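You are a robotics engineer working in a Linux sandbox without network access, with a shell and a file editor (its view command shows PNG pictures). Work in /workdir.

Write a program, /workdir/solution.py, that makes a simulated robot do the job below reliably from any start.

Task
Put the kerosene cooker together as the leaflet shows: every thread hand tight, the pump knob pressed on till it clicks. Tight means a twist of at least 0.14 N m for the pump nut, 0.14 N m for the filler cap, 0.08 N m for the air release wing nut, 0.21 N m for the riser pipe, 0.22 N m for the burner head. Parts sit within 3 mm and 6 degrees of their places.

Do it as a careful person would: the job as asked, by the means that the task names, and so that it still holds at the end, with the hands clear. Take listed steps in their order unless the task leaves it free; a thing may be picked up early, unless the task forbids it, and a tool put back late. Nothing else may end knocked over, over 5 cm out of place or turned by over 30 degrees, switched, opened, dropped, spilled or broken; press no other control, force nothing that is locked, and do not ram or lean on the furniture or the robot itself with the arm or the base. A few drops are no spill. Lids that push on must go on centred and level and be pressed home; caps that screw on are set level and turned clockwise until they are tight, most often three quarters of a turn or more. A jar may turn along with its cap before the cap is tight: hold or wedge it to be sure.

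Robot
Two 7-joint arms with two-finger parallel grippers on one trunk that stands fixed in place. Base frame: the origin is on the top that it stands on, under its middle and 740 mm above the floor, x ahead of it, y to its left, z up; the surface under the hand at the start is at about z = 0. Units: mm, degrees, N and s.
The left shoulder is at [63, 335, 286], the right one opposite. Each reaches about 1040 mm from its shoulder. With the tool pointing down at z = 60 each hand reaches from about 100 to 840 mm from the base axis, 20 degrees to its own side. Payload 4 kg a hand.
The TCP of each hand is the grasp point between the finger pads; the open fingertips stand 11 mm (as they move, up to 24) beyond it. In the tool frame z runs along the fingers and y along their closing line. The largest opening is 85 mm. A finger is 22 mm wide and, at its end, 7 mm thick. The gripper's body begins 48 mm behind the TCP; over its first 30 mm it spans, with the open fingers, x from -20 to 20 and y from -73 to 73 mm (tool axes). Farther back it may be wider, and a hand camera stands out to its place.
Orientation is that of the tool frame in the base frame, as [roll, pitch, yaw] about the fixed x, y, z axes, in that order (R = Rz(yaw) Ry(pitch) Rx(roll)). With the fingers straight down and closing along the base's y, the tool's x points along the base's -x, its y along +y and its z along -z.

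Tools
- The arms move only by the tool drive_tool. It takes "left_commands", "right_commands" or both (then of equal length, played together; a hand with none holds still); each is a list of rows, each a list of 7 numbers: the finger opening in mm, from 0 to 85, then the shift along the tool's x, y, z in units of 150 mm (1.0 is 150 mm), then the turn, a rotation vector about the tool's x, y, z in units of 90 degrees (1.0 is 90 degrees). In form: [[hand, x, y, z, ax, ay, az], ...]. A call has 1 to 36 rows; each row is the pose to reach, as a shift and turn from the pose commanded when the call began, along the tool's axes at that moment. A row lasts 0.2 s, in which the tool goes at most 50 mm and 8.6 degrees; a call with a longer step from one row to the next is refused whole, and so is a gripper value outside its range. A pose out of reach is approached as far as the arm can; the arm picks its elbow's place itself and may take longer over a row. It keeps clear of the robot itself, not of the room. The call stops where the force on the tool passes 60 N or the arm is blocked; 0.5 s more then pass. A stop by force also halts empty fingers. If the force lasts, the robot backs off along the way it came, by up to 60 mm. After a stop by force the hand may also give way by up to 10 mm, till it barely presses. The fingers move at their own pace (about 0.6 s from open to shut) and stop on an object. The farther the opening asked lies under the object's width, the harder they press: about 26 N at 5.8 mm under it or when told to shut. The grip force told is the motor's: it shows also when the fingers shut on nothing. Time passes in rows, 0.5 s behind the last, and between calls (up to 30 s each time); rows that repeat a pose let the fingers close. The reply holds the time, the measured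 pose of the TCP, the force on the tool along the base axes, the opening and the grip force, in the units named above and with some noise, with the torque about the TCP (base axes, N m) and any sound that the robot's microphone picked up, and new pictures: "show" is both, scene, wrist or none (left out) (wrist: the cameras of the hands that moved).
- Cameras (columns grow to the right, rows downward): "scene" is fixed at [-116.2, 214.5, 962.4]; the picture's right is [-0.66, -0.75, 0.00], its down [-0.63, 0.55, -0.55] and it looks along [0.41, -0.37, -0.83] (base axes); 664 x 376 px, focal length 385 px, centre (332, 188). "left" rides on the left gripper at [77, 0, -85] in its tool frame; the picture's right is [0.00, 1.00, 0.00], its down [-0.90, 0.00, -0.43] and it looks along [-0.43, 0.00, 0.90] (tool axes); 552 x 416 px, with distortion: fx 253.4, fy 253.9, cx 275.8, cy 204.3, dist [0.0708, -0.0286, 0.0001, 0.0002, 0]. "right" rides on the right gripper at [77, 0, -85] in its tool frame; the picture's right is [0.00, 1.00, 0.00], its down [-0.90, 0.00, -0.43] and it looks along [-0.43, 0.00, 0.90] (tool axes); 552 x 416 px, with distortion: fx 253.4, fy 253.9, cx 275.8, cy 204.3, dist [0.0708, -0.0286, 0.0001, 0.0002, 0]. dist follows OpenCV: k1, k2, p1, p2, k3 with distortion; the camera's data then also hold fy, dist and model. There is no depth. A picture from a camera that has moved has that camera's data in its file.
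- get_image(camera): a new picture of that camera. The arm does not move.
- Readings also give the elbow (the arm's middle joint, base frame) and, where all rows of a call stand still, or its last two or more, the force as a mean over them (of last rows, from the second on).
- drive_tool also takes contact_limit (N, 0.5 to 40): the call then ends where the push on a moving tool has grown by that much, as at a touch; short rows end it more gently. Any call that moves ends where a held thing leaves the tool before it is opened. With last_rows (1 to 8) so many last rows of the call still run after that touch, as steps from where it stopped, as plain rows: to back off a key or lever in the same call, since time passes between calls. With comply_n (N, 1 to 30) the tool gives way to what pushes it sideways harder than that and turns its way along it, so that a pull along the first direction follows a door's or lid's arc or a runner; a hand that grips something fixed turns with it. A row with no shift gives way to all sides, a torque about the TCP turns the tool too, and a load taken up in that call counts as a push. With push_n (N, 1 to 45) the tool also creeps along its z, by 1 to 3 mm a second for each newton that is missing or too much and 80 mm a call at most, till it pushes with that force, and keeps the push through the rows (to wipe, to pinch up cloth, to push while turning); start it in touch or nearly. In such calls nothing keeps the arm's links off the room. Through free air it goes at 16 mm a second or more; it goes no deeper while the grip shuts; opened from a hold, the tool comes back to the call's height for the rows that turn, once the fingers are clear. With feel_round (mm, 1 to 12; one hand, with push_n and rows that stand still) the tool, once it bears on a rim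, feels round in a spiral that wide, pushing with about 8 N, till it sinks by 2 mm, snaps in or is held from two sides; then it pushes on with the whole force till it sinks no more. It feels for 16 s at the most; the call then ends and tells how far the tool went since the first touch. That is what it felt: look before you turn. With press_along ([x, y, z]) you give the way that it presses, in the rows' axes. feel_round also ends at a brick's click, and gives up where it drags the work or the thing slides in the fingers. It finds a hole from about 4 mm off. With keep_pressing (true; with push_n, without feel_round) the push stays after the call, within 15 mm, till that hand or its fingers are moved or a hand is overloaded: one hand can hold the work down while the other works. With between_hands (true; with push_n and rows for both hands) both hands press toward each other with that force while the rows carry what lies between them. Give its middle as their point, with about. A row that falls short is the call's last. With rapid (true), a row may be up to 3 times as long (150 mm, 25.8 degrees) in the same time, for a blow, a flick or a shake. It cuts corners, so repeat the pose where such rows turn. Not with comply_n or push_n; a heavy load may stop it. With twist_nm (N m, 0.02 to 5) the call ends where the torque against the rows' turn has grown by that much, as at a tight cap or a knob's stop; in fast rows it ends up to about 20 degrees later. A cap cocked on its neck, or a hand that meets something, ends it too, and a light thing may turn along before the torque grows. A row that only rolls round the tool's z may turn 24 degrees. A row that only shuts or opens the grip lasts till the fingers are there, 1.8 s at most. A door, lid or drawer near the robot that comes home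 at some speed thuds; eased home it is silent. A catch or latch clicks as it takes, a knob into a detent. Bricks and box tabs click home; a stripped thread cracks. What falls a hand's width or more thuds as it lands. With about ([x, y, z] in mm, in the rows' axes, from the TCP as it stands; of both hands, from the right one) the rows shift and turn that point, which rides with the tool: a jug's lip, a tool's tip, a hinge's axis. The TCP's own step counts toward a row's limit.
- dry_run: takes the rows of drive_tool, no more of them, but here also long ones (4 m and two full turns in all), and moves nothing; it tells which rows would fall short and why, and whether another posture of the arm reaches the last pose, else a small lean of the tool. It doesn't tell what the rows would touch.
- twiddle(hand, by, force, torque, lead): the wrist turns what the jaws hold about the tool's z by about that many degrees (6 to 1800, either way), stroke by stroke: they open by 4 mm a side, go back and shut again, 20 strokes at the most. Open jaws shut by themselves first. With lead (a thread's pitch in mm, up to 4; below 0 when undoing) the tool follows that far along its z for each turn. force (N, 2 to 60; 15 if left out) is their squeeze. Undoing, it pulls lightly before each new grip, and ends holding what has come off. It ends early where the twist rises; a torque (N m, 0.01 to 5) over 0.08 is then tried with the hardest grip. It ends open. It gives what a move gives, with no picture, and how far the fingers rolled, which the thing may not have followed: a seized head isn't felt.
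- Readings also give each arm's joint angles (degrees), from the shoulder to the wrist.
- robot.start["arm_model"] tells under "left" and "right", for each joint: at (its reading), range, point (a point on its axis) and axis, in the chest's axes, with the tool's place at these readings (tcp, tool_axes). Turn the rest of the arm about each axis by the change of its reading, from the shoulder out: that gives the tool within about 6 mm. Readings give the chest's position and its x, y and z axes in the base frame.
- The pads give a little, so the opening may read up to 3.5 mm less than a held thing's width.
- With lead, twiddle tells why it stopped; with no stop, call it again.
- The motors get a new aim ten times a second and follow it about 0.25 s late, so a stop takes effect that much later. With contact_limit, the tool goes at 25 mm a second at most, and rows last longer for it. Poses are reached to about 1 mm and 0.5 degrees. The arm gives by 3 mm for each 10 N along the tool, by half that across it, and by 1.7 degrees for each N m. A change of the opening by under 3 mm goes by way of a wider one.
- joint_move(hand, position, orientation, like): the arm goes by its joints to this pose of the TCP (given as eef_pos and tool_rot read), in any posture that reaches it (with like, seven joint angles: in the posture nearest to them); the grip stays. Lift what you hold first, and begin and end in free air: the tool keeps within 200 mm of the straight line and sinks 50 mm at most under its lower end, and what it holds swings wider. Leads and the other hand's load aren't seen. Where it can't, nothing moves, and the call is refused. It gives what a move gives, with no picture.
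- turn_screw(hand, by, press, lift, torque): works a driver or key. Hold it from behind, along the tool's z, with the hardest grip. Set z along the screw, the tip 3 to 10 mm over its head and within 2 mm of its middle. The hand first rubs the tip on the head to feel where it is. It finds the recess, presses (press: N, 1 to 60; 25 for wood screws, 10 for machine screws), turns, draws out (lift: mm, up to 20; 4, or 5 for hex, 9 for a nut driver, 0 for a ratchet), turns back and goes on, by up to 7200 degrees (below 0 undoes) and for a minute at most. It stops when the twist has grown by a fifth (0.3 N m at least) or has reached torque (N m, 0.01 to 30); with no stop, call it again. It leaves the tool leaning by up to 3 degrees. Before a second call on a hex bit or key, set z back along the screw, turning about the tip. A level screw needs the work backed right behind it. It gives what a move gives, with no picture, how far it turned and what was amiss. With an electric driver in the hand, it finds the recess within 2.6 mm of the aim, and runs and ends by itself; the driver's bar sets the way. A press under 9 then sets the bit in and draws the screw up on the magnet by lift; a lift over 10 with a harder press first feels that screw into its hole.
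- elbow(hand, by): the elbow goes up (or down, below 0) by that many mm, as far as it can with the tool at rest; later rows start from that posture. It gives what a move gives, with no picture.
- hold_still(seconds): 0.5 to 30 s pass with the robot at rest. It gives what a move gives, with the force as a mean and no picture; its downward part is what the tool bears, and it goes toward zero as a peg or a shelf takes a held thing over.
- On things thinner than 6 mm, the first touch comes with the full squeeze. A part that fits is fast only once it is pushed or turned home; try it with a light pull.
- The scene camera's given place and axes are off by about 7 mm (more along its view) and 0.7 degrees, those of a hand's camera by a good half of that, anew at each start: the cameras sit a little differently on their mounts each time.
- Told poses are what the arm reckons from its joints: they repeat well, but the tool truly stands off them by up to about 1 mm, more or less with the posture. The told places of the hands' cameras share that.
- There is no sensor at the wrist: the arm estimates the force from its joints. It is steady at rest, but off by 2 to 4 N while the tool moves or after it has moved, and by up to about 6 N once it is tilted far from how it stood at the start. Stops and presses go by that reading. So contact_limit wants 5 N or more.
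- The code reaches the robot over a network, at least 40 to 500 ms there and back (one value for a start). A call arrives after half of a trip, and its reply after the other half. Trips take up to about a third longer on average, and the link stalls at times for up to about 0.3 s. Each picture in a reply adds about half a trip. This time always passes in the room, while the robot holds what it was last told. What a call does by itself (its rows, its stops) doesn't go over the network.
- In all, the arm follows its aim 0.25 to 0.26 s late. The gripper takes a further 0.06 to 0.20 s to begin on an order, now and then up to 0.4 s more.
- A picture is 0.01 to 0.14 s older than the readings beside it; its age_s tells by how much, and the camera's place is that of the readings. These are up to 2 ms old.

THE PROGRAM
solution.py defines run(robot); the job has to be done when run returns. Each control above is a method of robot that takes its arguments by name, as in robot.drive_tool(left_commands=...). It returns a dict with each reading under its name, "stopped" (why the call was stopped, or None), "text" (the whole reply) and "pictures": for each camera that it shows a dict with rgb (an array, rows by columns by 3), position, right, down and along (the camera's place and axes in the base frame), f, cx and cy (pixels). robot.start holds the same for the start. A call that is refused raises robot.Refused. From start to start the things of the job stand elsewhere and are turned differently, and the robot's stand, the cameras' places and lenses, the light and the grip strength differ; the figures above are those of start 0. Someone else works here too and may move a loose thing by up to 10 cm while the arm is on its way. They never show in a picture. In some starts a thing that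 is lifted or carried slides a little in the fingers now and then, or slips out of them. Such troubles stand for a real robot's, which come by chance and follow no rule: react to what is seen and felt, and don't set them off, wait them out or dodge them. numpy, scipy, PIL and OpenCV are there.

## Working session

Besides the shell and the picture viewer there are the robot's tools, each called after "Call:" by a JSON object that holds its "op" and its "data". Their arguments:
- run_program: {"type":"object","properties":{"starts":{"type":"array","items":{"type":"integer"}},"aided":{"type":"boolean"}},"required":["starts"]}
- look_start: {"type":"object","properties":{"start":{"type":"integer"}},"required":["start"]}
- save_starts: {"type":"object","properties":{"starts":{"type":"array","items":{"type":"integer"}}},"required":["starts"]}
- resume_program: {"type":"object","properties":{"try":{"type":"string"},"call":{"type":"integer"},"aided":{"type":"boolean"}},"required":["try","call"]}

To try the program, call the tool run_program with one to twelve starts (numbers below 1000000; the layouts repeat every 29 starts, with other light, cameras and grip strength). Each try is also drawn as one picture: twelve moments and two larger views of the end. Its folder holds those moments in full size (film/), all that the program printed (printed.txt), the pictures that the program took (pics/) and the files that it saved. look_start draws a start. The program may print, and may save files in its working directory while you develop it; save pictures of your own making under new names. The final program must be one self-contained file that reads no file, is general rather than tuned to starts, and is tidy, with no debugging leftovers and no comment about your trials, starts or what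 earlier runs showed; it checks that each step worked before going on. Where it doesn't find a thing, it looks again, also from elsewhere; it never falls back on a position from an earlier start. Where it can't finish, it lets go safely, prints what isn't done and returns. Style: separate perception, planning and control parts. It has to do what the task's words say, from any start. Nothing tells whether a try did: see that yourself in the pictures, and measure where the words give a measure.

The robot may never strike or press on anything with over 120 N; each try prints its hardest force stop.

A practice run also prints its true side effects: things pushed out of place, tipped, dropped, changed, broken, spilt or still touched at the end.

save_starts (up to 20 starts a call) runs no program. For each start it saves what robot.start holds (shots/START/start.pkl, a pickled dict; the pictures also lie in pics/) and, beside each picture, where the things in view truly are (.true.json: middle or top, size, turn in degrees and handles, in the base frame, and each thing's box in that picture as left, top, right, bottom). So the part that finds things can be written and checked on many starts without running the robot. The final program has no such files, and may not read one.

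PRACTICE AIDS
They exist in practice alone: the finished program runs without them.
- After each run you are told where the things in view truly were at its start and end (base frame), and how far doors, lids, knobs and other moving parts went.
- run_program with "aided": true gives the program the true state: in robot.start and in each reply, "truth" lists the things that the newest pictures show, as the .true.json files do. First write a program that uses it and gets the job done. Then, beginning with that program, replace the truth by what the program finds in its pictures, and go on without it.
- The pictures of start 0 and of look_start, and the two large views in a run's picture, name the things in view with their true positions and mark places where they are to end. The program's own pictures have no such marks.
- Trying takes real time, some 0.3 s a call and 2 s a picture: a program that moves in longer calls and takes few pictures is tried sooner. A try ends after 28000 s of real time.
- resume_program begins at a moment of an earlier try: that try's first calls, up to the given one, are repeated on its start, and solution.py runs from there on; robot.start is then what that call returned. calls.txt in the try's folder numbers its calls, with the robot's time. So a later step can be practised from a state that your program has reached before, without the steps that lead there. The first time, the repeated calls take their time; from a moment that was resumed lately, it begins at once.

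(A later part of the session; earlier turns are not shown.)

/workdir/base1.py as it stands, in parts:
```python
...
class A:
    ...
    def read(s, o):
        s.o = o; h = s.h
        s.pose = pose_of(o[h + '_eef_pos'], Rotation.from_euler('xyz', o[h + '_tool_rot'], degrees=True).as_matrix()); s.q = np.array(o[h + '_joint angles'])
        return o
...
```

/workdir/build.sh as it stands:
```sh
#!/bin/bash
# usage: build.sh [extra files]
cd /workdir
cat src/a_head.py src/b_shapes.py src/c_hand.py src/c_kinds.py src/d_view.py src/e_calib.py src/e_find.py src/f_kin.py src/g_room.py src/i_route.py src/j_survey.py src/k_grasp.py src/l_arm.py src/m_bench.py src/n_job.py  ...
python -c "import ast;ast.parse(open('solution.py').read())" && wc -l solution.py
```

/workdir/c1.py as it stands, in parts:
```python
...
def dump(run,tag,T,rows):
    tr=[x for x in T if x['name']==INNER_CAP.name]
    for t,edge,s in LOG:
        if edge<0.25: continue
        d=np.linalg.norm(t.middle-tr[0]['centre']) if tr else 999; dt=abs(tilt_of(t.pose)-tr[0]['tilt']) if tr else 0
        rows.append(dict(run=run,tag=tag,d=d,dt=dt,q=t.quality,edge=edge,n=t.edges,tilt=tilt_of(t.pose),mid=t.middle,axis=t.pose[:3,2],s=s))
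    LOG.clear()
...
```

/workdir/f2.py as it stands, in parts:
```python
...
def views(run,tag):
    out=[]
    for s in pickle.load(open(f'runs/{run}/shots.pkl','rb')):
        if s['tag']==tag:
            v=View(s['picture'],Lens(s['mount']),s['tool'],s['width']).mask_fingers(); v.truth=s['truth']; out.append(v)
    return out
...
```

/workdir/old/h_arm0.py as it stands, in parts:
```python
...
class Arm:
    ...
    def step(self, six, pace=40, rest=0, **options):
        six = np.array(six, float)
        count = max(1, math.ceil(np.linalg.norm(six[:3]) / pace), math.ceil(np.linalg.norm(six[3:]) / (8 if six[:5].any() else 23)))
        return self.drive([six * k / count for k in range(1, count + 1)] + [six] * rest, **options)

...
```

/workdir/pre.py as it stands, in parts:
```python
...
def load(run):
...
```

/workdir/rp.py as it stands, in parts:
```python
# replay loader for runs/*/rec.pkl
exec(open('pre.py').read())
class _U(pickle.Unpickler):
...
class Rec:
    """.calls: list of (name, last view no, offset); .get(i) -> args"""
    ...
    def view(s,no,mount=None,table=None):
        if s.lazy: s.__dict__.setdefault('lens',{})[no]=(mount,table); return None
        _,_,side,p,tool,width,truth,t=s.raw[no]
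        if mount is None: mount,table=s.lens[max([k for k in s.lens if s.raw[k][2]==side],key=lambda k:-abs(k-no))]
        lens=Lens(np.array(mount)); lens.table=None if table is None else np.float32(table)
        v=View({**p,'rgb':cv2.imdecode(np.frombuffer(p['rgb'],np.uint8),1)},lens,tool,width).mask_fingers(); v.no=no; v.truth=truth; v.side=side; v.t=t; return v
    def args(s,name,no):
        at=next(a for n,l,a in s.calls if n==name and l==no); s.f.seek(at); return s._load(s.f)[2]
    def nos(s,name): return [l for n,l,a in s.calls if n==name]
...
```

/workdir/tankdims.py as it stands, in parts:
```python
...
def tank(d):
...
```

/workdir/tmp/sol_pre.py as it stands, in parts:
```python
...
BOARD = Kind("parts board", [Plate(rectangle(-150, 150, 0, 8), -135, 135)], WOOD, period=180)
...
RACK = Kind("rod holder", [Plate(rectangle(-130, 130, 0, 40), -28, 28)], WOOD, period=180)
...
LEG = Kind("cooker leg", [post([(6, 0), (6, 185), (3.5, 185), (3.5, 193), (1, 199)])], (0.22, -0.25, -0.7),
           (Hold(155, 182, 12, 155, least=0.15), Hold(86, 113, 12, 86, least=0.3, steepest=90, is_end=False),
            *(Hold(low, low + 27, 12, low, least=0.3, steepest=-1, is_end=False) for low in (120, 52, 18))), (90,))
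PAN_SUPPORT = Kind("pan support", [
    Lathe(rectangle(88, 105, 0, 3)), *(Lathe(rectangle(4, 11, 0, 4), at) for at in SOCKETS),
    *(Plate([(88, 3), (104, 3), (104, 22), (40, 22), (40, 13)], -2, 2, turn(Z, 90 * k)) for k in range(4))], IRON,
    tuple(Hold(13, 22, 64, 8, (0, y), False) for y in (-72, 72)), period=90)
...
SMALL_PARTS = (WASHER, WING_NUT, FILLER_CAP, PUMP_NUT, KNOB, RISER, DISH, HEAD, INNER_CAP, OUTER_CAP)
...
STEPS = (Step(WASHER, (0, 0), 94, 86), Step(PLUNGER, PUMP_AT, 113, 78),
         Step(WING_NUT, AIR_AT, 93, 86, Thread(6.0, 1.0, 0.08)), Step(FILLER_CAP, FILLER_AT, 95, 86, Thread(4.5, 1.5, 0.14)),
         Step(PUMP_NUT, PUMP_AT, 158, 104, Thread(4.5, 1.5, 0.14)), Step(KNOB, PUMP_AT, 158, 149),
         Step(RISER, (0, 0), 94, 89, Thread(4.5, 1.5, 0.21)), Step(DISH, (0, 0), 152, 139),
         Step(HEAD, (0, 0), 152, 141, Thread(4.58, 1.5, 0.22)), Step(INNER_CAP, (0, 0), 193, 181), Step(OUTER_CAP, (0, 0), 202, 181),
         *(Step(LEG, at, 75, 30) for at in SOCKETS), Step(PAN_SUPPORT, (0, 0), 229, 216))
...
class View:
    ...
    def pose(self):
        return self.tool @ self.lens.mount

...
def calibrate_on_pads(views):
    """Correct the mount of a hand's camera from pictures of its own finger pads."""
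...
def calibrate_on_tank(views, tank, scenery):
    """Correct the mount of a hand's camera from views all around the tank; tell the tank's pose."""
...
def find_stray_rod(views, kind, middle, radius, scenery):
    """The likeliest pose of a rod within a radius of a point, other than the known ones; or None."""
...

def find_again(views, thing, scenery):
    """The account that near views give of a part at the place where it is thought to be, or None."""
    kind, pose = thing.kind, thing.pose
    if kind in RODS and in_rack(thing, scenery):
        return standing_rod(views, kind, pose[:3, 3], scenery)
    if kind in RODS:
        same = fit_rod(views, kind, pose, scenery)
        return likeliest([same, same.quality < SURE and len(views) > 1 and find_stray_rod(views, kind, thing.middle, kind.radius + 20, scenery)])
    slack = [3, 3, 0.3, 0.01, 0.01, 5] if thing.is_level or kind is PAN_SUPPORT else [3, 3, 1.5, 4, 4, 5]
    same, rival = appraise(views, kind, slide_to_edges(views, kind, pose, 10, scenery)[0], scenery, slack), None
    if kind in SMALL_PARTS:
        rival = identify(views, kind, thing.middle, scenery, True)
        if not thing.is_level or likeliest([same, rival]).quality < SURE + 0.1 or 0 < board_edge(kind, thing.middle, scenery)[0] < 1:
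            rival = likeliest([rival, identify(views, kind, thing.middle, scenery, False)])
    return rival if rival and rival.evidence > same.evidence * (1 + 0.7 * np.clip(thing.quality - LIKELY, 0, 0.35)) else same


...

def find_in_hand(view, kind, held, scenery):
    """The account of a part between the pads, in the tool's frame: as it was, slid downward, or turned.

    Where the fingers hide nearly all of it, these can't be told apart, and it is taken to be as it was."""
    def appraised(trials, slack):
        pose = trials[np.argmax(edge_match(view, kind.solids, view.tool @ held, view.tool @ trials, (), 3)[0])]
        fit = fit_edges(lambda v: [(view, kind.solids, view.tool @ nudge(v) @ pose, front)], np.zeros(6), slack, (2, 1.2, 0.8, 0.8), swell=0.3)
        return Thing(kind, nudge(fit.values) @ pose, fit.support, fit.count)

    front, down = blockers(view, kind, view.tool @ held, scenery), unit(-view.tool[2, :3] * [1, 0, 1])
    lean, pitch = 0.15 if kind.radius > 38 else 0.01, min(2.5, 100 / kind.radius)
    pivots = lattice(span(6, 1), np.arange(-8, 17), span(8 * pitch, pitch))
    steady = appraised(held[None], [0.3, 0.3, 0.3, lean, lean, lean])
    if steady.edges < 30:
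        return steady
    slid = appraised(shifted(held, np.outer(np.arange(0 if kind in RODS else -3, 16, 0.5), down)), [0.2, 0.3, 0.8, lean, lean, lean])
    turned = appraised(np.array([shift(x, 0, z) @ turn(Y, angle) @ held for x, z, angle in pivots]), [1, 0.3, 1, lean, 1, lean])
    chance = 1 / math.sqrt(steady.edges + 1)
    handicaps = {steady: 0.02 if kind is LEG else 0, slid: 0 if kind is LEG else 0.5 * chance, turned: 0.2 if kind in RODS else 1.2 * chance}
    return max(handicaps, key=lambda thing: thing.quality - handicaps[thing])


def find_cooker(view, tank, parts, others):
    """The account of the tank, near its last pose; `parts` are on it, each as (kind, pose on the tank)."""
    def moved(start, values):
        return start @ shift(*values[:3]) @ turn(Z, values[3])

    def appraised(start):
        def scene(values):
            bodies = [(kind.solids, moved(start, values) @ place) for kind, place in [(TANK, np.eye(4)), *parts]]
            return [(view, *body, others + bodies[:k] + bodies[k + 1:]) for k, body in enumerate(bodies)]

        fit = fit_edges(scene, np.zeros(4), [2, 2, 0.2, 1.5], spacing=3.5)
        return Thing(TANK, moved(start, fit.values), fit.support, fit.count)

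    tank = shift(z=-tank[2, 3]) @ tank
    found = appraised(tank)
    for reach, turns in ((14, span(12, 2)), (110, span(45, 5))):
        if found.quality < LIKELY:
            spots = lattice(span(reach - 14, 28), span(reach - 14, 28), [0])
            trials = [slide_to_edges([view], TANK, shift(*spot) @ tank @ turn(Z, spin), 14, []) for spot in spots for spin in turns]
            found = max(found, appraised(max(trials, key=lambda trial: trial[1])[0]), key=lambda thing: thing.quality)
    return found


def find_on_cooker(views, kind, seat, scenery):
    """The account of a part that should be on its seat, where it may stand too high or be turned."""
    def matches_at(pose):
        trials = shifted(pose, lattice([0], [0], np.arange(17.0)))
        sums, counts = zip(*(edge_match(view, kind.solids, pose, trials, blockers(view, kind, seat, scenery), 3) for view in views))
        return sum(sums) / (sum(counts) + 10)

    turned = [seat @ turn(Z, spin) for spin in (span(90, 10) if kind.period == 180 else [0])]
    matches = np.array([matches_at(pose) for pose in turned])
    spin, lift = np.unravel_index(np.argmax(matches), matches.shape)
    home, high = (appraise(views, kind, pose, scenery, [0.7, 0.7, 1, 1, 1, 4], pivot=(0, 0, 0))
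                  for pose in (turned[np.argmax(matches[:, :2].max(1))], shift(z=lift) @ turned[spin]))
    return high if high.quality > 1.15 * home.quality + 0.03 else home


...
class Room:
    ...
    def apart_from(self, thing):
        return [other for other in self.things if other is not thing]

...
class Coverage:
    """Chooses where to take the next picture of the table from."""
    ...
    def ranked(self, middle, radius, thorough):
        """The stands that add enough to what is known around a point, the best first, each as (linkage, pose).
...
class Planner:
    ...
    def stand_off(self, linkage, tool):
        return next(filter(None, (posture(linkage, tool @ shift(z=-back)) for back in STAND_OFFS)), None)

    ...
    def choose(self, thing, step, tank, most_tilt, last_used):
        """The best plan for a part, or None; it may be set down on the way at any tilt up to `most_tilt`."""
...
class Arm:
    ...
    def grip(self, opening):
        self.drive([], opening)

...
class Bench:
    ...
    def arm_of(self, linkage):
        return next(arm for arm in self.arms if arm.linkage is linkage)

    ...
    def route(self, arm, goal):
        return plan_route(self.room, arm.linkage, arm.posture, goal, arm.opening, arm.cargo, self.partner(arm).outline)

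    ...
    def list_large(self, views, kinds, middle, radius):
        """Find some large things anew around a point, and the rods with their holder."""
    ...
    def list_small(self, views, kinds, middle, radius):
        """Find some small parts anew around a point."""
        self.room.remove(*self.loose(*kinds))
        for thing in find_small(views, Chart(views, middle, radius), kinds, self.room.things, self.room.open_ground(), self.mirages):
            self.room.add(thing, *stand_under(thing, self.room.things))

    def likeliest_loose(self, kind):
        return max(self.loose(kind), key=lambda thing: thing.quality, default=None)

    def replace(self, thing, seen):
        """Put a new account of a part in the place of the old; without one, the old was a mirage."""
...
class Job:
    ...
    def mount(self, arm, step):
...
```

```bash
cd /workdir; cat pre.py; cat > reg.py <<'EOF'
# regression: python reg.py solution-file out.pkl
import sys
_src=open(sys.argv[1]).read()
import pickle,os,time,json
exec(_src)
exec(open('rp.py').read().replace("exec(open('pre.py').read())",""))
out={}
def th(t): return None if not t else (t.kind.name, round(t.quality,4), t.edges, t.pose.round(2).tolist())
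for run in ('024_start64','024_start76'):
    R=Rec(run)
    for name in ('find_again','find_in_hand','find_cooker','find_on_cooker'):
        for no in R.nos(name)[::3]:
            out[run,name,no]=th(globals()[name](*R.args(name,no)))
    for k in sorted(R.states)[::2]:
        job=R.job(k); step=STEPS[k]; thing=job.bench.likeliest_loose(step.kind)
        if not thing: continue
        p=job.planner.choose(thing,step,job.bench.tank.pose,10,job.arm.linkage)
        out[run,'plan',k]=p and (round(p.cost,4),p.part.round(2).tolist(),p.grip.pose.round(2).tolist())
        if p:
            arm=job.bench.arm_of(p.linkage); r=job.bench.route(arm,job.planner.stand_off(arm.linkage,p.part@p.grip.pose))
            out[run,'route',k]=(bool(r.blocked),r.trespass,[q.pose.round(2).tolist() for q in r.postures])
    job=R.job(0); b=job.bench; views=[R.view(n) for n in range(min(R.nos('find_again')))][:22]
    cov=Coverage(b.room,b.cameras,views[:6]); out[run,'cov']=[p.round(1).tolist() for _,p in cov.ranked(b.tank.middle,600,False)[:10]]
    b.list_large(views,(BOARD,RACK,PAN_SUPPORT),b.tank.middle,750); b.list_small(views,SMALL_PARTS,b.tank.middle,630)
    out[run,'survey']=[th(t) for t in b.room.things]
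    out[run,'stray']=th(find_stray_rod(views,LEG,b.tank.middle,500,[t for t in b.room.things if t.kind is not LEG]))
    vs=[v for v in views if v.side=='left']; lens=vs[0].lens
    for v in vs: v.lens=lens
    out[run,'tank']=calibrate_on_tank(vs[-3:],b.tank.pose,b.room.apart_from(b.tank)).round(2).tolist()
    calibrate_on_pads(vs[:3]); out[run,'pads']=lens.mount.round(2).tolist()
pickle.dump(out,open(sys.argv[2],'wb')); print(len(out))
EOF
(time python reg.py tmp/sol_pre.py tmp/r_old.pkl) 2>&1 | tail -5 & (time python reg.py solution.py tmp/r_new.pkl) 2>&1 | tail -8; wait; python -c "
import pickle
a,b=[pickle.load(open(f'tmp/r_{k}.pkl','rb')) for k in ('old','new')]
print(len(a),len(b))
for k in a:
    if a[k]!=b.get(k): print('DIFF',k,str(a[k])[:300],str(b.get(k))[:300])
"
```

```text
for _f in ['a_head','b_shapes','c_hand','c_kinds','d_view','e_calib','e_find','f_kin','g_room','i_route','j_survey','k_grasp','l_arm','m_bench','n_job']: exec(open(f'src/{_f}.py').read())
exec(open('dev.py').read())
np.set_printoptions(precision=2,suppress=True,linewidth=170)
def load(run):
    S=pickle.load(open(f'runs/{run}/shots.pkl','rb')); lenses={}; out=[]
    for s in S:
        p=dict(s['picture'])
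        if p['rgb'].ndim<3: p['rgb']=cv2.imdecode(p['rgb'],1)
        lens=lenses.setdefault(s['side'],Lens(s['mount']))
        v=View(p,lens,s['tool'],s['width']).mask_fingers(); v.tag=s['tag']; v.side=s['side']; v.truth=s['truth']; out.append(v)
    for h,l in lenses.items(): l.learn_table([v for v in out if v.side==h and v.tag=='first'] or [v for v in out if v.side==h])
    return out
def show_map(a,shape=Room.SHAPE,top=320):
    im=cv2.applyColorMap(np.clip(a.reshape(shape)/top*255,0,255).astype(np.uint8),cv2.COLORMAP_TURBO)
    return cv2.resize(im[::-1,::-1],None,fx=2,fy=2,interpolation=cv2.INTER_NEAREST)

KINDS={k.name:k for k in globals().copy().values() if isinstance(k,Kind)}; KINDS['cooker tank']=TANK
def truths(vs):
    T={}
    for v in vs:
        for t in v.truth or []:
            if t['name'] in KINDS: T[(t['name'],tuple(t['centre']))]=t
    return list(T.values())
def verdict(th,T):
    if th is None: return 'NONE'
    c=[t for t in T if KINDS[t['name']] is th.kind]
    if not c: return f'{th.kind.name[:9]} q{th.quality:.2f} ?'
    t=min(c,key=lambda t:flat_distance(t['centre'],th.middle)); d=np.linalg.norm(th.middle-t['centre']); dt=tilt_of(th.pose)-t['tilt']
    dy=wrapped(heading(th.pose[:3,0])-t['yaw']+(90 if th.kind is BOARD else 0),th.kind.period) if th.kind.period else 0
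    return f"{th.kind.name[-9:]} q{th.quality:.2f} d{d:.0f}"+(f' TILT{tilt_of(th.pose):.0f}/{t["tilt"]}' if t['tilt'] or abs(dt)>3 else '')+(f' yaw{dy:.0f}' if abs(dy)>1.5 else '')
def load_cal(r):
    al=load(r); sc,m=pickle.load(open(f'runs/{r}/large.pkl','rb'))
    for v in al: v.lens.mount=m[v.side]
    return al,[Thing(KINDS[n],p) for n,p in sc]
94

real	3m3.242s
user	2m35.353s
sys	0m1.480s
94

real	3m4.408s
user	2m34.998s
sys	0m1.496s
94 94
```

```bash
cd /workdir; python t15.py 2>&1 | tail -15; echo '{"all":{"time":2900,"setbacks":14}}' > devcfg.json; ./build.sh trace.py; mkdir -p old/src_025; cp src/* old/src_025; rm -f STOP; cat watch.sh; (nohup ./watch.sh 025 >/dev/null 2>&1 &); df -h /workdir | tail -1
```

```text
air release wing nut 2160.0 180 360 540 720 900 1080 LOST 1080 1260 1440 1620 1800 1980 2160 2161R
air release wing nut 2160.0 180 360 540 720 900 1080 1260 1440 1620 1800 1980 2160 LOST 2161R
filler cap 1080.0 240 480 720 960 1200 1201R 1202R
riser pipe 1080.0 80 160 240 320 400 480 LOST 560 640 720 800 880 960 1040 1080R 1081R
burner head 1099.2 240 480 720 LOST 960 1200 1201R 1202R
None [np.float64(0.2875420086038186)]
2815 solution.py
#!/bin/bash
# stop a batch when several tries crash
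for i in $(seq 1 600); do sleep 10; n=$(grep -l Traceback /workdir/runs/$1_start*/log.txt 2>/dev/null | wc -l); if [ "$n" -ge 3 ]; then touch /workdir/STOP; exit; fi; done
/dev/vda        252G  8.8G   73G  11% /
```

Call:
{"op": "run_program", "data": {"starts": [100,101,102,103,104,105,106,107,108,109,110,111]}}

```text
start 100: the program ran to its end; ended at 2901 s after 842 calls; force stops 0; side effects: ks leg1 is still touched; picture: runs/025_start100/film.png
truly, at the start (base frame, mm): cooker tank middle [243.0, -154.0, 57.0], turned 48.0 degrees; pump plunger middle [202.0, 40.0, 46.0], turned -80.0 degrees; fibre washer middle [219.0, -337.0, 18.0], turned -90.0 degrees; priming dish middle [431.0, -428.0, 15.0], turned 87.0 degrees; inner burner cap middle [534.0, -588.0, 11.0], turned 106.0 degrees; outer burner cap middle [456.0, -110.0, 15.0], turned -174.0 degrees; cooker leg middle [165.0, 245.0, 106.0], turned -80.0 degrees; cooker leg middle [174.0, 193.0, 106.0], turned -80.0 degrees; cooker leg middle [183.0, 142.0, 106.0], turned -80.0 degrees; cooker leg middle [193.0, 91.0, 106.0], turned -80.0 degrees; pan support middle [422.0, 149.0, 11.0], turned -70.0 degrees; pump nut middle [305.0, -625.0, 8.0], turned 117.0 degrees; pump knob middle [304.0, -337.0, 21.0], turned 131.0 degrees; filler cap middle [450.0, -224.0, 9.0], turned -130.0 degrees; air release wing nut middle [13.0, -252.0, 14.0], turned -11.0 degrees; riser pipe middle [262.0, -612.0, 12.0], turned -34.0 degrees
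truly, at the end (base frame, mm): cooker tank middle [247.0, -153.0, 57.0], turned 47.0 degrees; pump plunger middle [283.0, -113.0, 118.0], turned -107.0 degrees; priming dish middle [247.0, -154.0, 145.0], turned 146.0 degrees; outer burner cap middle [247.0, -153.0, 196.0], turned -157.0 degrees; cooker leg middle [243.0, -56.0, 130.0], turned -77.0 degrees; cooker leg middle [174.0, 193.0, 330.0], turned -80.0 degrees; cooker leg middle [183.0, 142.0, 106.0], turned -80.0 degrees; cooker leg middle [150.0, -157.0, 130.0], turned -92.0 degrees; pan support middle [422.0, 149.0, 11.0], turned -70.0 degrees; pump nut middle [283.0, -114.0, 112.0], turned -39.0 degrees; pump knob middle [283.0, -113.0, 162.0], turned 148.0 degrees; filler cap middle [210.0, -193.0, 95.0], turned -27.0 degrees; air release wing nut middle [288.0, -191.0, 100.0], turned -133.0 degrees; riser pipe middle [247.0, -153.0, 120.0], turned -83.0 degrees; burner head middle [247.0, -153.0, 168.0], turned -38.0 degrees; rod holder middle [183.0, 142.0, 20.0], turned -80.0 degrees
fibre washer: done
pump plunger: done
air release wing nut: there is no way to take it
air release wing nut: there is no way to take it
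air release wing nut: there is no way to take it
air release wing nut: done
filler cap: done
pump nut: done
pump knob: done
riser pipe: the left arm refused a move (it found no way there; nothing moved)
riser pipe: the right arm refused a move (it found no way there; nothing moved)
riser pipe: done
priming dish: done
burner head: done
inner burner cap: done
outer burner cap: done
cooker leg: done
cooker leg: done
watchdog

start 101: the program ran to its end; ended at 1283 s after 548 calls; force stops 0; side effects: none; picture: runs/025_start101/film.png
truly, at the start (base frame, mm): cooker tank middle [390.0, -60.0, 57.0], turned 66.0 degrees; pump plunger middle [202.0, 78.0, 46.0], turned -83.0 degrees; fibre washer middle [219.0, -287.0, 18.0], turned -90.0 degrees; priming dish middle [395.0, -262.0, 15.0], turned -166.0 degrees; inner burner cap middle [236.0, -191.0, 11.0], turned 133.0 degrees; outer burner cap middle [522.0, -475.0, 15.0], turned 24.0 degrees; cooker leg middle [178.0, 285.0, 106.0], turned -83.0 degrees; cooker leg middle [184.0, 233.0, 106.0], turned -83.0 degrees; cooker leg middle [190.0, 181.0, 106.0], turned -83.0 degrees; cooker leg middle [196.0, 130.0, 106.0], turned -83.0 degrees; pan support middle [408.0, 204.0, 11.0], turned 12.0 degrees; pump nut middle [150.0, -67.0, 8.0], turned 18.0 degrees; pump knob middle [413.0, -582.0, 13.0], turned 50.0 degrees; filler cap middle [210.0, -32.0, 9.0], turned 163.0 degrees; air release wing nut middle [325.0, -422.0, 22.0], turned 87.0 degrees; riser pipe middle [64.0, -214.0, 32.0], turned 47.0 degrees
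truly, at the end (base frame, mm): cooker tank middle [391.0, -60.0, 57.0], turned 66.0 degrees; pump plunger middle [412.0, -11.0, 118.0], turned -79.0 degrees; priming dish middle [391.0, -61.0, 145.0], turned 172.0 degrees; outer burner cap middle [391.0, -61.0, 196.0], turned 77.0 degrees; cooker leg middle [356.0, 30.0, 130.0], turned -88.0 degrees; cooker leg middle [300.0, -95.0, 130.0], turned -32.0 degrees; cooker leg middle [426.0, -151.0, 130.0], turned -137.0 degrees; cooker leg middle [482.0, -25.0, 130.0], turned -122.0 degrees; pan support middle [390.0, -61.0, 227.0], turned 66.0 degrees; pump nut middle [413.0, -11.0, 112.0], turned 115.0 degrees; pump knob middle [412.0, -11.0, 162.0], turned 116.0 degrees; filler cap middle [369.0, -110.0, 95.0], turned -101.0 degrees; air release wing nut middle [442.0, -83.0, 100.0], turned -53.0 degrees; riser pipe middle [391.0, -60.0, 120.0], turned 70.0 degrees; burner head middle [391.0, -60.0, 168.0], turned -98.0 degrees; parts board middle [330.0, -375.0, 8.0], turned -90.0 degrees
fibre washer: done
pump plunger: done
air release wing nut: done
filler cap: done
pump nut: done
pump knob: done
riser pipe: done
priming dish: done
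burner head: done
inner burner cap: done
outer burner cap: done
cooker leg: done
cooker leg: done
cooker leg: done
cooker leg: done
pan support: done

start 102: the program ran to its end; ended at 1458 s after 550 calls; force stops 0; side effects: none; picture: runs/025_start102/film.png
truly, at the start (base frame, mm): cooker tank middle [399.0, -119.0, 57.0], turned -105.0 degrees; pump plunger middle [154.0, -62.0, 46.0], turned -91.0 degrees; fibre washer middle [173.0, -364.0, 18.0], turned -86.0 degrees; priming dish middle [147.0, -456.0, 15.0], turned -2.0 degrees; inner burner cap middle [306.0, -551.0, 19.0], turned -9.0 degrees; outer burner cap middle [181.0, -572.0, 23.0], turned -35.0 degrees; cooker leg middle [157.0, 146.0, 106.0], turned -91.0 degrees; cooker leg middle [156.0, 94.0, 106.0], turned -91.0 degrees; cooker leg middle [155.0, 42.0, 106.0], turned -91.0 degrees; cooker leg middle [155.0, -10.0, 106.0], turned -91.0 degrees; pan support middle [342.0, 143.0, 11.0], turned 23.0 degrees; pump nut middle [243.0, -556.0, 16.0], turned 176.0 degrees; pump knob middle [514.0, -499.0, 13.0], turned -133.0 degrees; filler cap middle [425.0, -351.0, 17.0], turned -88.0 degrees; air release wing nut middle [234.0, -51.0, 14.0], turned -124.0 degrees; riser pipe middle [417.0, -472.0, 40.0], turned 90.0 degrees
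truly, at the end (base frame, mm): cooker tank middle [397.0, -120.0, 57.0], turned -105.0 degrees; pump plunger middle [382.0, -173.0, 118.0], turned -105.0 degrees; fibre washer middle [397.0, -121.0, 87.0], turned -147.0 degrees; priming dish middle [397.0, -120.0, 145.0], turned 93.0 degrees; outer burner cap middle [397.0, -120.0, 196.0], turned 54.0 degrees; cooker leg middle [445.0, -205.0, 130.0], turned -151.0 degrees; cooker leg middle [481.0, -73.0, 130.0], turned -136.0 degrees; cooker leg middle [313.0, -168.0, 130.0], turned -136.0 degrees; cooker leg middle [349.0, -36.0, 130.0], turned -121.0 degrees; pan support middle [397.0, -120.0, 227.0], turned -16.0 degrees; pump nut middle [383.0, -172.0, 112.0], turned 5.0 degrees; pump knob middle [382.0, -173.0, 162.0], turned -89.0 degrees; filler cap middle [411.0, -68.0, 95.0], turned 67.0 degrees; air release wing nut middle [343.0, -106.0, 100.0], turned 34.0 degrees; riser pipe middle [397.0, -120.0, 120.0], turned -157.0 degrees; burner head middle [397.0, -120.0, 168.0], turned 103.0 degrees
fibre washer: done
pump plunger: done
air release wing nut: done
filler cap: done
pump nut: done
pump knob: done
riser pipe: done
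priming dish: done
burner head: done
inner burner cap: done
outer burner cap: done
cooker leg: done
cooker leg: done
cooker leg: done
cooker leg: done
pan support: done

start 103: the program ran to its end; ended at 1343 s after 456 calls; force stops 0; side effects: none; picture: runs/025_start103/film.png
truly, at the start (base frame, mm): cooker tank middle [318.0, -112.0, 57.0], turned 4.0 degrees; fibre washer middle [207.0, -280.0, 18.0], turned -90.0 degrees; priming dish middle [381.0, -457.0, 15.0], turned -162.0 degrees; inner burner cap middle [160.0, -293.0, 16.0], turned -92.0 degrees; outer burner cap middle [303.0, -522.0, 19.0], turned -36.0 degrees; cooker leg middle [167.0, 237.0, 106.0], turned -99.0 degrees; cooker leg middle [159.0, 186.0, 106.0], turned -99.0 degrees; cooker leg middle [151.0, 135.0, 106.0], turned -99.0 degrees; cooker leg middle [142.0, 83.0, 106.0], turned -99.0 degrees; pan support middle [431.0, 192.0, 11.0], turned -87.0 degrees; pump nut middle [515.0, -557.0, 8.0], turned -100.0 degrees; pump knob middle [535.0, -352.0, 13.0], turned -17.0 degrees; filler cap middle [433.0, -323.0, 17.0], turned 81.0 degrees; air release wing nut middle [537.0, -284.0, 14.0], turned -71.0 degrees; riser pipe middle [287.0, -244.0, 40.0], turned -18.0 degrees; burner head middle [582.0, -459.0, 26.0], turned -126.0 degrees
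truly, at the end (base frame, mm): cooker tank middle [319.0, -113.0, 57.0], turned 4.0 degrees; outer burner cap middle [303.0, -522.0, 19.0], turned -36.0 degrees; cooker leg middle [142.0, 83.0, 106.0], turned -99.0 degrees; pan support middle [431.0, 192.0, 11.0], turned -87.0 degrees; chutney cup middle [419.0, 553.0, 16.0], turned -90.0 degrees; spoon rest middle [500.0, 525.0, 7.0], turned -90.0 degrees; locking spoon middle [500.0, 497.0, 13.0], turned -90.0 degrees; pickle cup middle [419.0, 640.0, 16.0], turned -90.0 degrees; cup lid middle [419.0, 466.0, 10.0], turned -90.0 degrees; chutney cup middle [332.0, 553.0, 16.0], turned -90.0 degrees; pickle cup middle [332.0, 640.0, 16.0], turned -90.0 degrees; cup lid middle [332.0, 466.0, 10.0], turned -90.0 degrees; cup lid middle [419.0, 379.0, 10.0], turned -90.0 degrees; chutney cup middle [245.0, 553.0, 16.0], turned -90.0 degrees; cup lid middle [332.0, 379.0, 10.0], turned -90.0 degrees; tiffin leaflet middle [679.0, 790.0, 133.0], turned -90.0 degrees
fibre washer: done
pump plunger: done
air release wing nut: done
filler cap: done
pump nut: done
pump knob: done
riser pipe: done
priming dish: done
burner head: done
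inner burner cap: it isn't where it was seen
Stopped: the inner burner cap is nowhere to be seen. Not done: inner burner cap, outer burner cap, cooker leg, cooker leg, cooker leg, cooker leg, pan support.

start 104: the program ran to its end; ended at 2181 s after 651 calls; force stops 0; side effects: none; picture: runs/025_start104/film.png
truly, at the start (base frame, mm): cooker tank middle [321.0, 0.0, 57.0], turned -90.0 degrees; pump plunger middle [251.0, 184.0, 46.0], turned -91.0 degrees; fibre washer middle [255.0, -150.0, 18.0], turned -92.0 degrees; priming dish middle [482.0, -436.0, 7.0], turned 177.0 degrees; inner burner cap middle [196.0, -153.0, 13.0], turned 83.0 degrees; outer burner cap middle [101.0, 64.0, 15.0], turned 42.0 degrees; cooker leg middle [256.0, 392.0, 106.0], turned -91.0 degrees; cooker leg middle [255.0, 340.0, 106.0], turned -91.0 degrees; cooker leg middle [254.0, 288.0, 106.0], turned -91.0 degrees; cooker leg middle [253.0, 236.0, 106.0], turned -91.0 degrees; pan support middle [425.0, 253.0, 11.0], turned -8.0 degrees; pump nut middle [375.0, -303.0, 16.0], turned 131.0 degrees; pump knob middle [172.0, -287.0, 13.0], turned 52.0 degrees; filler cap middle [475.0, -144.0, 17.0], turned 119.0 degrees; air release wing nut middle [446.0, -298.0, 22.0], turned 51.0 degrees; riser pipe middle [484.0, -373.0, 40.0], turned -149.0 degrees
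truly, at the end (base frame, mm): cooker tank middle [319.0, -3.0, 57.0], turned -94.0 degrees; pump plunger middle [316.0, -56.0, 118.0], turned -113.0 degrees; priming dish middle [319.0, -3.0, 145.0], turned 170.0 degrees; inner burner cap middle [489.0, -97.0, 13.0], turned -150.0 degrees; outer burner cap middle [101.0, 64.0, 15.0], turned 42.0 degrees; cooker leg middle [256.0, 392.0, 106.0], turned -91.0 degrees; cooker leg middle [255.0, 340.0, 106.0], turned -91.0 degrees; cooker leg middle [254.0, 288.0, 106.0], turned -91.0 degrees; cooker leg middle [253.0, 236.0, 106.0], turned -91.0 degrees; pan support middle [425.0, 253.0, 11.0], turned -8.0 degrees; pump nut middle [316.0, -57.0, 112.0], turned -61.0 degrees; pump knob middle [316.0, -56.0, 162.0], turned -11.0 degrees; filler cap middle [323.0, 51.0, 95.0], turned -94.0 degrees; riser pipe middle [319.0, -3.0, 120.0], turned -34.0 degrees; burner head middle [319.0, -3.0, 168.0], turned -153.0 degrees; parts board middle [362.0, -242.0, 8.0], turned -92.0 degrees
fibre washer: done
pump plunger: done
air release wing nut: it isn't where it was seen
air release wing nut: done
filler cap: done
pump nut: done
pump knob: done
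riser pipe: done
priming dish: it slipped out of the fingers
priming dish: done
burner head: done
inner burner cap: it isn't where it was seen
inner burner cap: it isn't where it was seen
Stopped: the inner burner cap is nowhere to be seen. Not done: inner burner cap, outer burner cap, cooker leg, cooker leg, cooker leg, cooker leg, pan support.

start 105: the program ran to its end; ended at 1653 s after 628 calls; force stops 0; side effects: none; picture: runs/025_start105/film.png
truly, at the start (base frame, mm): cooker tank middle [276.0, -455.0, 57.0], turned -32.0 degrees; pump plunger middle [176.0, -259.0, 46.0], turned -90.0 degrees; fibre washer middle [216.0, -642.0, 18.0], turned -90.0 degrees; priming dish middle [300.0, -898.0, 7.0], turned 107.0 degrees; inner burner cap middle [430.0, -706.0, 19.0], turned -29.0 degrees; outer burner cap middle [286.0, -678.0, 23.0], turned 41.0 degrees; cooker leg middle [177.0, -51.0, 106.0], turned -90.0 degrees; cooker leg middle [177.0, -103.0, 106.0], turned -90.0 degrees; cooker leg middle [177.0, -155.0, 106.0], turned -90.0 degrees; cooker leg middle [177.0, -207.0, 106.0], turned -90.0 degrees; pan support middle [390.0, -180.0, 11.0], turned -176.0 degrees; pump nut middle [429.0, -838.0, 16.0], turned -23.0 degrees; pump knob middle [125.0, -587.0, 13.0], turned -84.0 degrees; filler cap middle [116.0, -495.0, 9.0], turned -130.0 degrees; air release wing nut middle [465.0, -538.0, 14.0], turned -111.0 degrees; riser pipe middle [450.0, -396.0, 32.0], turned -13.0 degrees
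truly, at the end (base frame, mm): cooker tank middle [277.0, -455.0, 57.0], turned -31.0 degrees; pump plunger middle [322.0, -483.0, 118.0], turned -93.0 degrees; priming dish middle [277.0, -455.0, 145.0], turned 84.0 degrees; outer burner cap middle [277.0, -455.0, 196.0], turned 71.0 degrees; cooker leg middle [371.0, -432.0, 130.0], turned 178.0 degrees; cooker leg middle [182.0, -478.0, 130.0], turned 163.0 degrees; cooker leg middle [254.0, -361.0, 130.0], turned -151.0 degrees; cooker leg middle [299.0, -549.0, 130.0], turned 178.0 degrees; pan support middle [277.0, -455.0, 227.0], turned 148.0 degrees; pump nut middle [323.0, -483.0, 112.0], turned 126.0 degrees; pump knob middle [322.0, -483.0, 162.0], turned -42.0 degrees; filler cap middle [230.0, -427.0, 95.0], turned -12.0 degrees; air release wing nut middle [247.0, -503.0, 100.0], turned 48.0 degrees; riser pipe middle [277.0, -455.0, 120.0], turned -5.0 degrees; burner head middle [277.0, -455.0, 168.0], turned 94.0 degrees; pickle cup middle [332.0, 290.0, 16.0], turned -90.0 degrees
fibre washer: done
pump plunger: done
air release wing nut: done
filler cap: done
pump nut: done
pump knob: done
riser pipe: done
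priming dish: it isn't where it was seen
priming dish: done
burner head: the right arm refused a move (it found no way there; nothing moved)
burner head: done
inner burner cap: done
outer burner cap: done
cooker leg: done
cooker leg: done
cooker leg: done
cooker leg: done
pan support: done

start 106: the program ran to its end; ended at 1285 s after 526 calls; force stops 0; side effects: none; picture: runs/025_start106/film.png
truly, at the start (base frame, mm): cooker tank middle [419.0, -35.0, 57.0], turned 36.0 degrees; fibre washer middle [219.0, -237.0, 18.0], turned -90.0 degrees; priming dish middle [452.0, -197.0, 15.0], turned 89.0 degrees; inner burner cap middle [548.0, -223.0, 11.0], turned -39.0 degrees; outer burner cap middle [373.0, -522.0, 15.0], turned 64.0 degrees; cooker leg middle [192.0, 254.0, 106.0], turned -94.0 degrees; cooker leg middle [188.0, 202.0, 106.0], turned -94.0 degrees; cooker leg middle [184.0, 151.0, 106.0], turned -94.0 degrees; cooker leg middle [180.0, 99.0, 106.0], turned -94.0 degrees; pan support middle [437.0, 229.0, 11.0], turned -93.0 degrees; pump nut middle [217.0, -97.0, 8.0], turned -79.0 degrees; filler cap middle [359.0, -248.0, 17.0], turned 25.0 degrees; air release wing nut middle [144.0, -499.0, 14.0], turned -21.0 degrees; riser pipe middle [214.0, -306.0, 40.0], turned -149.0 degrees; burner head middle [285.0, -394.0, 34.0], turned 49.0 degrees; cooker leaflet middle [702.0, 10.0, 133.0], turned -92.0 degrees
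truly, at the end (base frame, mm): cooker tank middle [418.0, -35.0, 57.0], turned 35.0 degrees; priming dish middle [419.0, -35.0, 145.0], turned 149.0 degrees; inner burner cap middle [419.0, -35.0, 192.0], turned 11.0 degrees; outer burner cap middle [418.0, -35.0, 196.0], turned 129.0 degrees; cooker leg middle [514.0, -52.0, 130.0], turned -134.0 degrees; cooker leg middle [401.0, -130.0, 130.0], turned -134.0 degrees; cooker leg middle [435.0, 61.0, 130.0], turned -119.0 degrees; cooker leg middle [323.0, -17.0, 130.0], turned -119.0 degrees; pan support middle [418.0, -35.0, 227.0], turned -55.0 degrees; pump nut middle [463.0, -4.0, 112.0], turned 20.0 degrees; pump knob middle [462.0, -4.0, 162.0], turned 127.0 degrees; filler cap middle [374.0, -65.0, 95.0], turned 165.0 degrees; air release wing nut middle [450.0, -81.0, 100.0], turned 124.0 degrees; riser pipe middle [418.0, -35.0, 120.0], turned -10.0 degrees; burner head middle [418.0, -35.0, 168.0], turned 162.0 degrees; chutney cup middle [419.0, 603.0, 16.0], turned -90.0 degrees
fibre washer: done
pump plunger: done
air release wing nut: done
filler cap: done
pump nut: done
pump knob: done
riser pipe: done
priming dish: done
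burner head: done
inner burner cap: done
outer burner cap: done
cooker leg: done
cooker leg: done
cooker leg: done
cooker leg: done
pan support: done

start 107: the program ran to its end; ended at 1312 s after 541 calls; force stops 0; side effects: none; picture: runs/025_start107/film.png
truly, at the start (base frame, mm): cooker tank middle [398.0, 37.0, 57.0], turned 16.0 degrees; fibre washer middle [219.0, -137.0, 18.0], turned -90.0 degrees; priming dish middle [379.0, -308.0, 15.0], turned -29.0 degrees; inner burner cap middle [82.0, -75.0, 11.0], turned -95.0 degrees; outer burner cap middle [290.0, -424.0, 15.0], turned -101.0 degrees; cooker leg middle [199.0, 404.0, 106.0], turned -80.0 degrees; cooker leg middle [208.0, 353.0, 106.0], turned -80.0 degrees; cooker leg middle [218.0, 301.0, 106.0], turned -80.0 degrees; cooker leg middle [227.0, 250.0, 106.0], turned -80.0 degrees; pan support middle [428.0, 315.0, 11.0], turned 103.0 degrees; pump nut middle [441.0, -186.0, 16.0], turned -28.0 degrees; pump knob middle [377.0, -426.0, 13.0], turned -27.0 degrees; filler cap middle [478.0, -112.0, 17.0], turned -4.0 degrees; air release wing nut middle [221.0, -19.0, 14.0], turned -18.0 degrees; riser pipe middle [213.0, -412.0, 32.0], turned -160.0 degrees; burner head middle [467.0, -260.0, 34.0], turned -84.0 degrees
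truly, at the end (base frame, mm): cooker tank middle [399.0, 38.0, 57.0], turned 16.0 degrees; pump plunger middle [450.0, 53.0, 118.0], turned -71.0 degrees; priming dish middle [399.0, 38.0, 145.0], turned 10.0 degrees; outer burner cap middle [399.0, 38.0, 196.0], turned -39.0 degrees; cooker leg middle [484.0, -8.0, 130.0], turned 117.0 degrees; cooker leg middle [445.0, 124.0, 130.0], turned -63.0 degrees; cooker leg middle [313.0, 85.0, 130.0], turned -64.0 degrees; cooker leg middle [352.0, -47.0, 130.0], turned -109.0 degrees; pan support middle [399.0, 39.0, 227.0], turned 16.0 degrees; pump nut middle [450.0, 54.0, 112.0], turned 118.0 degrees; pump knob middle [450.0, 53.0, 162.0], turned 35.0 degrees; filler cap middle [347.0, 23.0, 95.0], turned 107.0 degrees; air release wing nut middle [414.0, -15.0, 100.0], turned 47.0 degrees; riser pipe middle [399.0, 38.0, 120.0], turned -64.0 degrees; burner head middle [399.0, 38.0, 168.0], turned 68.0 degrees; cup lid middle [419.0, 529.0, 10.0], turned -90.0 degrees
fibre washer: done
pump plunger: done
air release wing nut: done
filler cap: done
pump nut: done
pump knob: done
riser pipe: done
priming dish: done
burner head: done
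inner burner cap: done
outer burner cap: done
cooker leg: done
cooker leg: done
cooker leg: done
cooker leg: done
pan support: done

start 108: the program ran to its end; ended at 1798 s after 666 calls; force stops 0; side effects: none; picture: runs/025_start108/film.png
truly, at the start (base frame, mm): cooker tank middle [479.0, 94.0, 57.0], turned 166.0 degrees; pump plunger middle [587.0, 243.0, 46.0], turned -174.0 degrees; fibre washer middle [313.0, 131.0, 18.0], turned 180.0 degrees; priming dish middle [186.0, 109.0, 15.0], turned 13.0 degrees; inner burner cap middle [278.0, 215.0, 11.0], turned 93.0 degrees; outer burner cap middle [481.0, -68.0, 15.0], turned 6.0 degrees; cooker leg middle [794.0, 264.0, 106.0], turned -174.0 degrees; cooker leg middle [742.0, 259.0, 106.0], turned -174.0 degrees; cooker leg middle [691.0, 253.0, 106.0], turned -174.0 degrees; cooker leg middle [639.0, 248.0, 106.0], turned -174.0 degrees; pan support middle [751.0, -2.0, 11.0], turned -83.0 degrees; pump nut middle [107.0, -33.0, 16.0], turned -16.0 degrees; pump knob middle [239.0, 316.0, 13.0], turned 11.0 degrees; filler cap middle [235.0, -86.0, 17.0], turned 12.0 degrees; air release wing nut middle [137.0, 27.0, 22.0], turned -38.0 degrees; riser pipe middle [299.0, 68.0, 40.0], turned 65.0 degrees
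truly, at the end (base frame, mm): cooker tank middle [479.0, 95.0, 57.0], turned 165.0 degrees; pump plunger middle [426.0, 109.0, 118.0], turned -163.0 degrees; priming dish middle [479.0, 95.0, 145.0], turned -54.0 degrees; outer burner cap middle [478.0, 95.0, 196.0], turned 6.0 degrees; cooker leg middle [794.0, 264.0, 106.0], turned -174.0 degrees; cooker leg middle [743.0, 259.0, 106.0], turned -117.0 degrees; cooker leg middle [528.0, 12.0, 130.0], turned 157.0 degrees; cooker leg middle [395.0, 46.0, 130.0], turned -85.0 degrees; pan support middle [751.0, -2.0, 11.0], turned -83.0 degrees; pump nut middle [426.0, 109.0, 112.0], turned 130.0 degrees; pump knob middle [426.0, 109.0, 162.0], turned -17.0 degrees; filler cap middle [531.0, 82.0, 95.0], turned 158.0 degrees; air release wing nut middle [493.0, 149.0, 100.0], turned 66.0 degrees; riser pipe middle [479.0, 95.0, 120.0], turned 20.0 degrees; burner head middle [479.0, 95.0, 168.0], turned -83.0 degrees; parts board middle [225.0, 20.0, 8.0], turned 180.0 degrees
fibre washer: done
pump plunger: done
air release wing nut: done
filler cap: done
pump nut: done
pump knob: done
riser pipe: done
priming dish: done
burner head: done
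inner burner cap: done
outer burner cap: done
cooker leg: it slipped out of the fingers
cooker leg: done
cooker leg: done
cooker leg: it slipped out of the fingers
cooker leg: it slipped out of the fingers
solution.py:2711: UserWarning: Gimbal lock detected. Setting third angle to zero since it is not possible to uniquely determine all angles.
  t0 = _time.process_time(); r = f(*a, **k); _S['cpu'] = _time.process_time() - t0
cooker leg: the left hand met something
cooker leg: the right arm refused a move (it found no way there; nothing moved)
cooker leg: it isn't where it was seen
Stopped: the cooker leg could not be mounted. Not done: cooker leg, cooker leg, pan support.

start 109: the program ran to its end; ended at 1273 s after 507 calls; force stops 0; side effects: none; picture: runs/025_start109/film.png
truly, at the start (base frame, mm): cooker tank middle [363.0, -227.0, 57.0], turned -174.0 degrees; pump plunger middle [140.0, -158.0, 46.0], turned -111.0 degrees; fibre washer middle [219.0, -437.0, 18.0], turned -90.0 degrees; priming dish middle [187.0, -254.0, 7.0], turned 145.0 degrees; inner burner cap middle [199.0, -647.0, 19.0], turned 39.0 degrees; outer burner cap middle [504.0, -287.0, 15.0], turned 112.0 degrees; cooker leg middle [214.0, 36.0, 106.0], turned -111.0 degrees; cooker leg middle [196.0, -12.0, 106.0], turned -111.0 degrees; cooker leg middle [177.0, -61.0, 106.0], turned -111.0 degrees; cooker leg middle [158.0, -109.0, 106.0], turned -111.0 degrees; pan support middle [408.0, 27.0, 11.0], turned -176.0 degrees; pump nut middle [205.0, -333.0, 8.0], turned -4.0 degrees; pump knob middle [314.0, -569.0, 21.0], turned 63.0 degrees; filler cap middle [474.0, -428.0, 17.0], turned -47.0 degrees; air release wing nut middle [87.0, -561.0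, 14.0], turned 128.0 degrees; riser pipe middle [559.0, -450.0, 32.0], turned 26.0 degrees
truly, at the end (base frame, mm): cooker tank middle [363.0, -226.0, 57.0], turned -174.0 degrees; pump plunger middle [309.0, -231.0, 118.0], turned -119.0 degrees; priming dish middle [363.0, -227.0, 145.0], turned -150.0 degrees; outer burner cap middle [363.0, -226.0, 196.0], turned 178.0 degrees; cooker leg middle [424.0, -151.0, 130.0], turned -165.0 degrees; cooker leg middle [302.0, -301.0, 130.0], turned -165.0 degrees; cooker leg middle [438.0, -287.0, 130.0], turned -165.0 degrees; cooker leg middle [288.0, -164.0, 130.0], turned -135.0 degrees; pan support middle [363.0, -226.0, 227.0], turned -175.0 degrees; pump nut middle [309.0, -231.0, 112.0], turned 128.0 degrees; pump knob middle [309.0, -232.0, 162.0], turned 128.0 degrees; filler cap middle [417.0, -220.0, 95.0], turned 109.0 degrees; air release wing nut middle [357.0, -170.0, 100.0], turned -65.0 degrees; riser pipe middle [363.0, -226.0, 120.0], turned 75.0 degrees; burner head middle [363.0, -226.0, 168.0], turned -169.0 degrees; chutney cup middle [332.0, 403.0, 16.0], turned -90.0 degrees
fibre washer: done
pump plunger: done
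air release wing nut: done
filler cap: done
pump nut: done
pump knob: done
riser pipe: done
priming dish: done
burner head: done
inner burner cap: done
outer burner cap: done
cooker leg: done
cooker leg: done
cooker leg: done
cooker leg: done
pan support: done

start 110: the program ran to its end; ended at 1411 s after 569 calls; force stops 0; side effects: none; picture: runs/025_start110/film.png
truly, at the start (base frame, mm): cooker tank middle [404.0, -16.0, 57.0], turned -44.0 degrees; fibre washer middle [196.0, -235.0, 18.0], turned -87.0 degrees; priming dish middle [189.0, -46.0, 7.0], turned -91.0 degrees; inner burner cap middle [436.0, -231.0, 19.0], turned 10.0 degrees; outer burner cap middle [532.0, -424.0, 15.0], turned 41.0 degrees; cooker leg middle [201.0, 311.0, 106.0], turned -95.0 degrees; cooker leg middle [196.0, 259.0, 106.0], turned -95.0 degrees; cooker leg middle [192.0, 207.0, 106.0], turned -95.0 degrees; cooker leg middle [187.0, 155.0, 106.0], turned -95.0 degrees; pan support middle [377.0, 244.0, 11.0], turned 92.0 degrees; pump nut middle [298.0, -427.0, 16.0], turned 77.0 degrees; pump knob middle [452.0, -495.0, 13.0], turned -175.0 degrees; filler cap middle [192.0, -432.0, 17.0], turned 49.0 degrees; air release wing nut middle [183.0, -303.0, 22.0], turned 50.0 degrees; riser pipe middle [290.0, -554.0, 32.0], turned 12.0 degrees; burner head middle [629.0, -360.0, 26.0], turned -43.0 degrees
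truly, at the end (base frame, mm): cooker tank middle [404.0, -16.0, 57.0], turned -47.0 degrees; pump plunger middle [441.0, -56.0, 118.0], turned -97.0 degrees; priming dish middle [404.0, -16.0, 145.0], turned -168.0 degrees; outer burner cap middle [404.0, -17.0, 196.0], turned 100.0 degrees; cooker leg middle [406.0, 81.0, 130.0], turned -128.0 degrees; cooker leg middle [501.0, -19.0, 130.0], turned -142.0 degrees; cooker leg middle [402.0, -113.0, 130.0], turned -141.0 degrees; cooker leg middle [307.0, -14.0, 130.0], turned -97.0 degrees; pan support middle [404.0, -17.0, 227.0], turned 44.0 degrees; pump nut middle [441.0, -56.0, 112.0], turned -100.0 degrees; pump knob middle [441.0, -56.0, 162.0], turned -132.0 degrees; filler cap middle [367.0, 23.0, 95.0], turned -81.0 degrees; air release wing nut middle [363.0, -55.0, 100.0], turned 25.0 degrees; riser pipe middle [404.0, -16.0, 120.0], turned 16.0 degrees; burner head middle [404.0, -16.0, 168.0], turned 103.0 degrees; chutney cup middle [245.0, 603.0, 16.0], turned -90.0 degrees
fibre washer: done
pump plunger: done
air release wing nut: it slipped out of the fingers
air release wing nut: done
filler cap: the left arm refused a move (it found no way there; nothing moved)
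filler cap: done
pump nut: done
pump knob: done
riser pipe: done
priming dish: done
burner head: done
inner burner cap: done
outer burner cap: done
cooker leg: done
cooker leg: done
cooker leg: done
cooker leg: done
pan support: done

start 111: the program ran to its end; ended at 1858 s after 616 calls; force stops 0; side effects: none; picture: runs/025_start111/film.png
truly, at the start (base frame, mm): cooker tank middle [338.0, 153.0, 57.0], turned 172.0 degrees; pump plunger middle [219.0, 326.0, 46.0], turned -74.0 degrees; fibre washer middle [219.0, -37.0, 18.0], turned -90.0 degrees; priming dish middle [257.0, -138.0, 15.0], turned -177.0 degrees; inner burner cap middle [508.0, 48.0, 11.0], turned 76.0 degrees; cooker leg middle [163.0, 526.0, 106.0], turned -74.0 degrees; cooker leg middle [177.0, 476.0, 106.0], turned -74.0 degrees; cooker leg middle [191.0, 426.0, 106.0], turned -74.0 degrees; cooker leg middle [205.0, 376.0, 106.0], turned -74.0 degrees; pan support middle [448.0, 421.0, 11.0], turned -82.0 degrees; pump nut middle [313.0, -337.0, 8.0], turned 140.0 degrees; pump knob middle [205.0, -334.0, 13.0], turned -13.0 degrees; filler cap middle [200.0, 83.0, 9.0], turned 151.0 degrees; air release wing nut middle [452.0, -228.0, 22.0], turned -124.0 degrees; riser pipe middle [373.0, -192.0, 40.0], turned 116.0 degrees; burner head middle [510.0, -100.0, 20.0], turned 102.0 degrees
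truly, at the end (base frame, mm): cooker tank middle [336.0, 156.0, 57.0], turned 171.0 degrees; pump plunger middle [282.0, 165.0, 118.0], turned -69.0 degrees; priming dish middle [336.0, 156.0, 145.0], turned -139.0 degrees; outer burner cap middle [336.0, 156.0, 196.0], turned -79.0 degrees; cooker leg middle [393.0, 78.0, 130.0], turned 172.0 degrees; cooker leg middle [279.0, 235.0, 130.0], turned -156.0 degrees; cooker leg middle [414.0, 213.0, 130.0], turned -174.0 degrees; cooker leg middle [257.0, 99.0, 130.0], turned -84.0 degrees; pan support middle [336.0, 157.0, 227.0], turned -99.0 degrees; pump nut middle [282.0, 165.0, 112.0], turned -91.0 degrees; pump knob middle [282.0, 165.0, 162.0], turned 49.0 degrees; filler cap middle [389.0, 148.0, 95.0], turned -47.0 degrees; air release wing nut middle [345.0, 211.0, 100.0], turned -28.0 degrees; riser pipe middle [336.0, 156.0, 120.0], turned -155.0 degrees; burner head middle [336.0, 156.0, 168.0], turned 98.0 degrees; rod holder middle [191.0, 426.0, 20.0], turned -74.0 degrees
fibre washer: done
pump plunger: done
air release wing nut: done
filler cap: done
pump nut: done
pump knob: done
riser pipe: done
priming dish: done
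burner head: it isn't where it was seen
burner head: done
inner burner cap: done
outer burner cap: done
cooker leg: done
cooker leg: done
cooker leg: done
cooker leg: done
pan support: done
```

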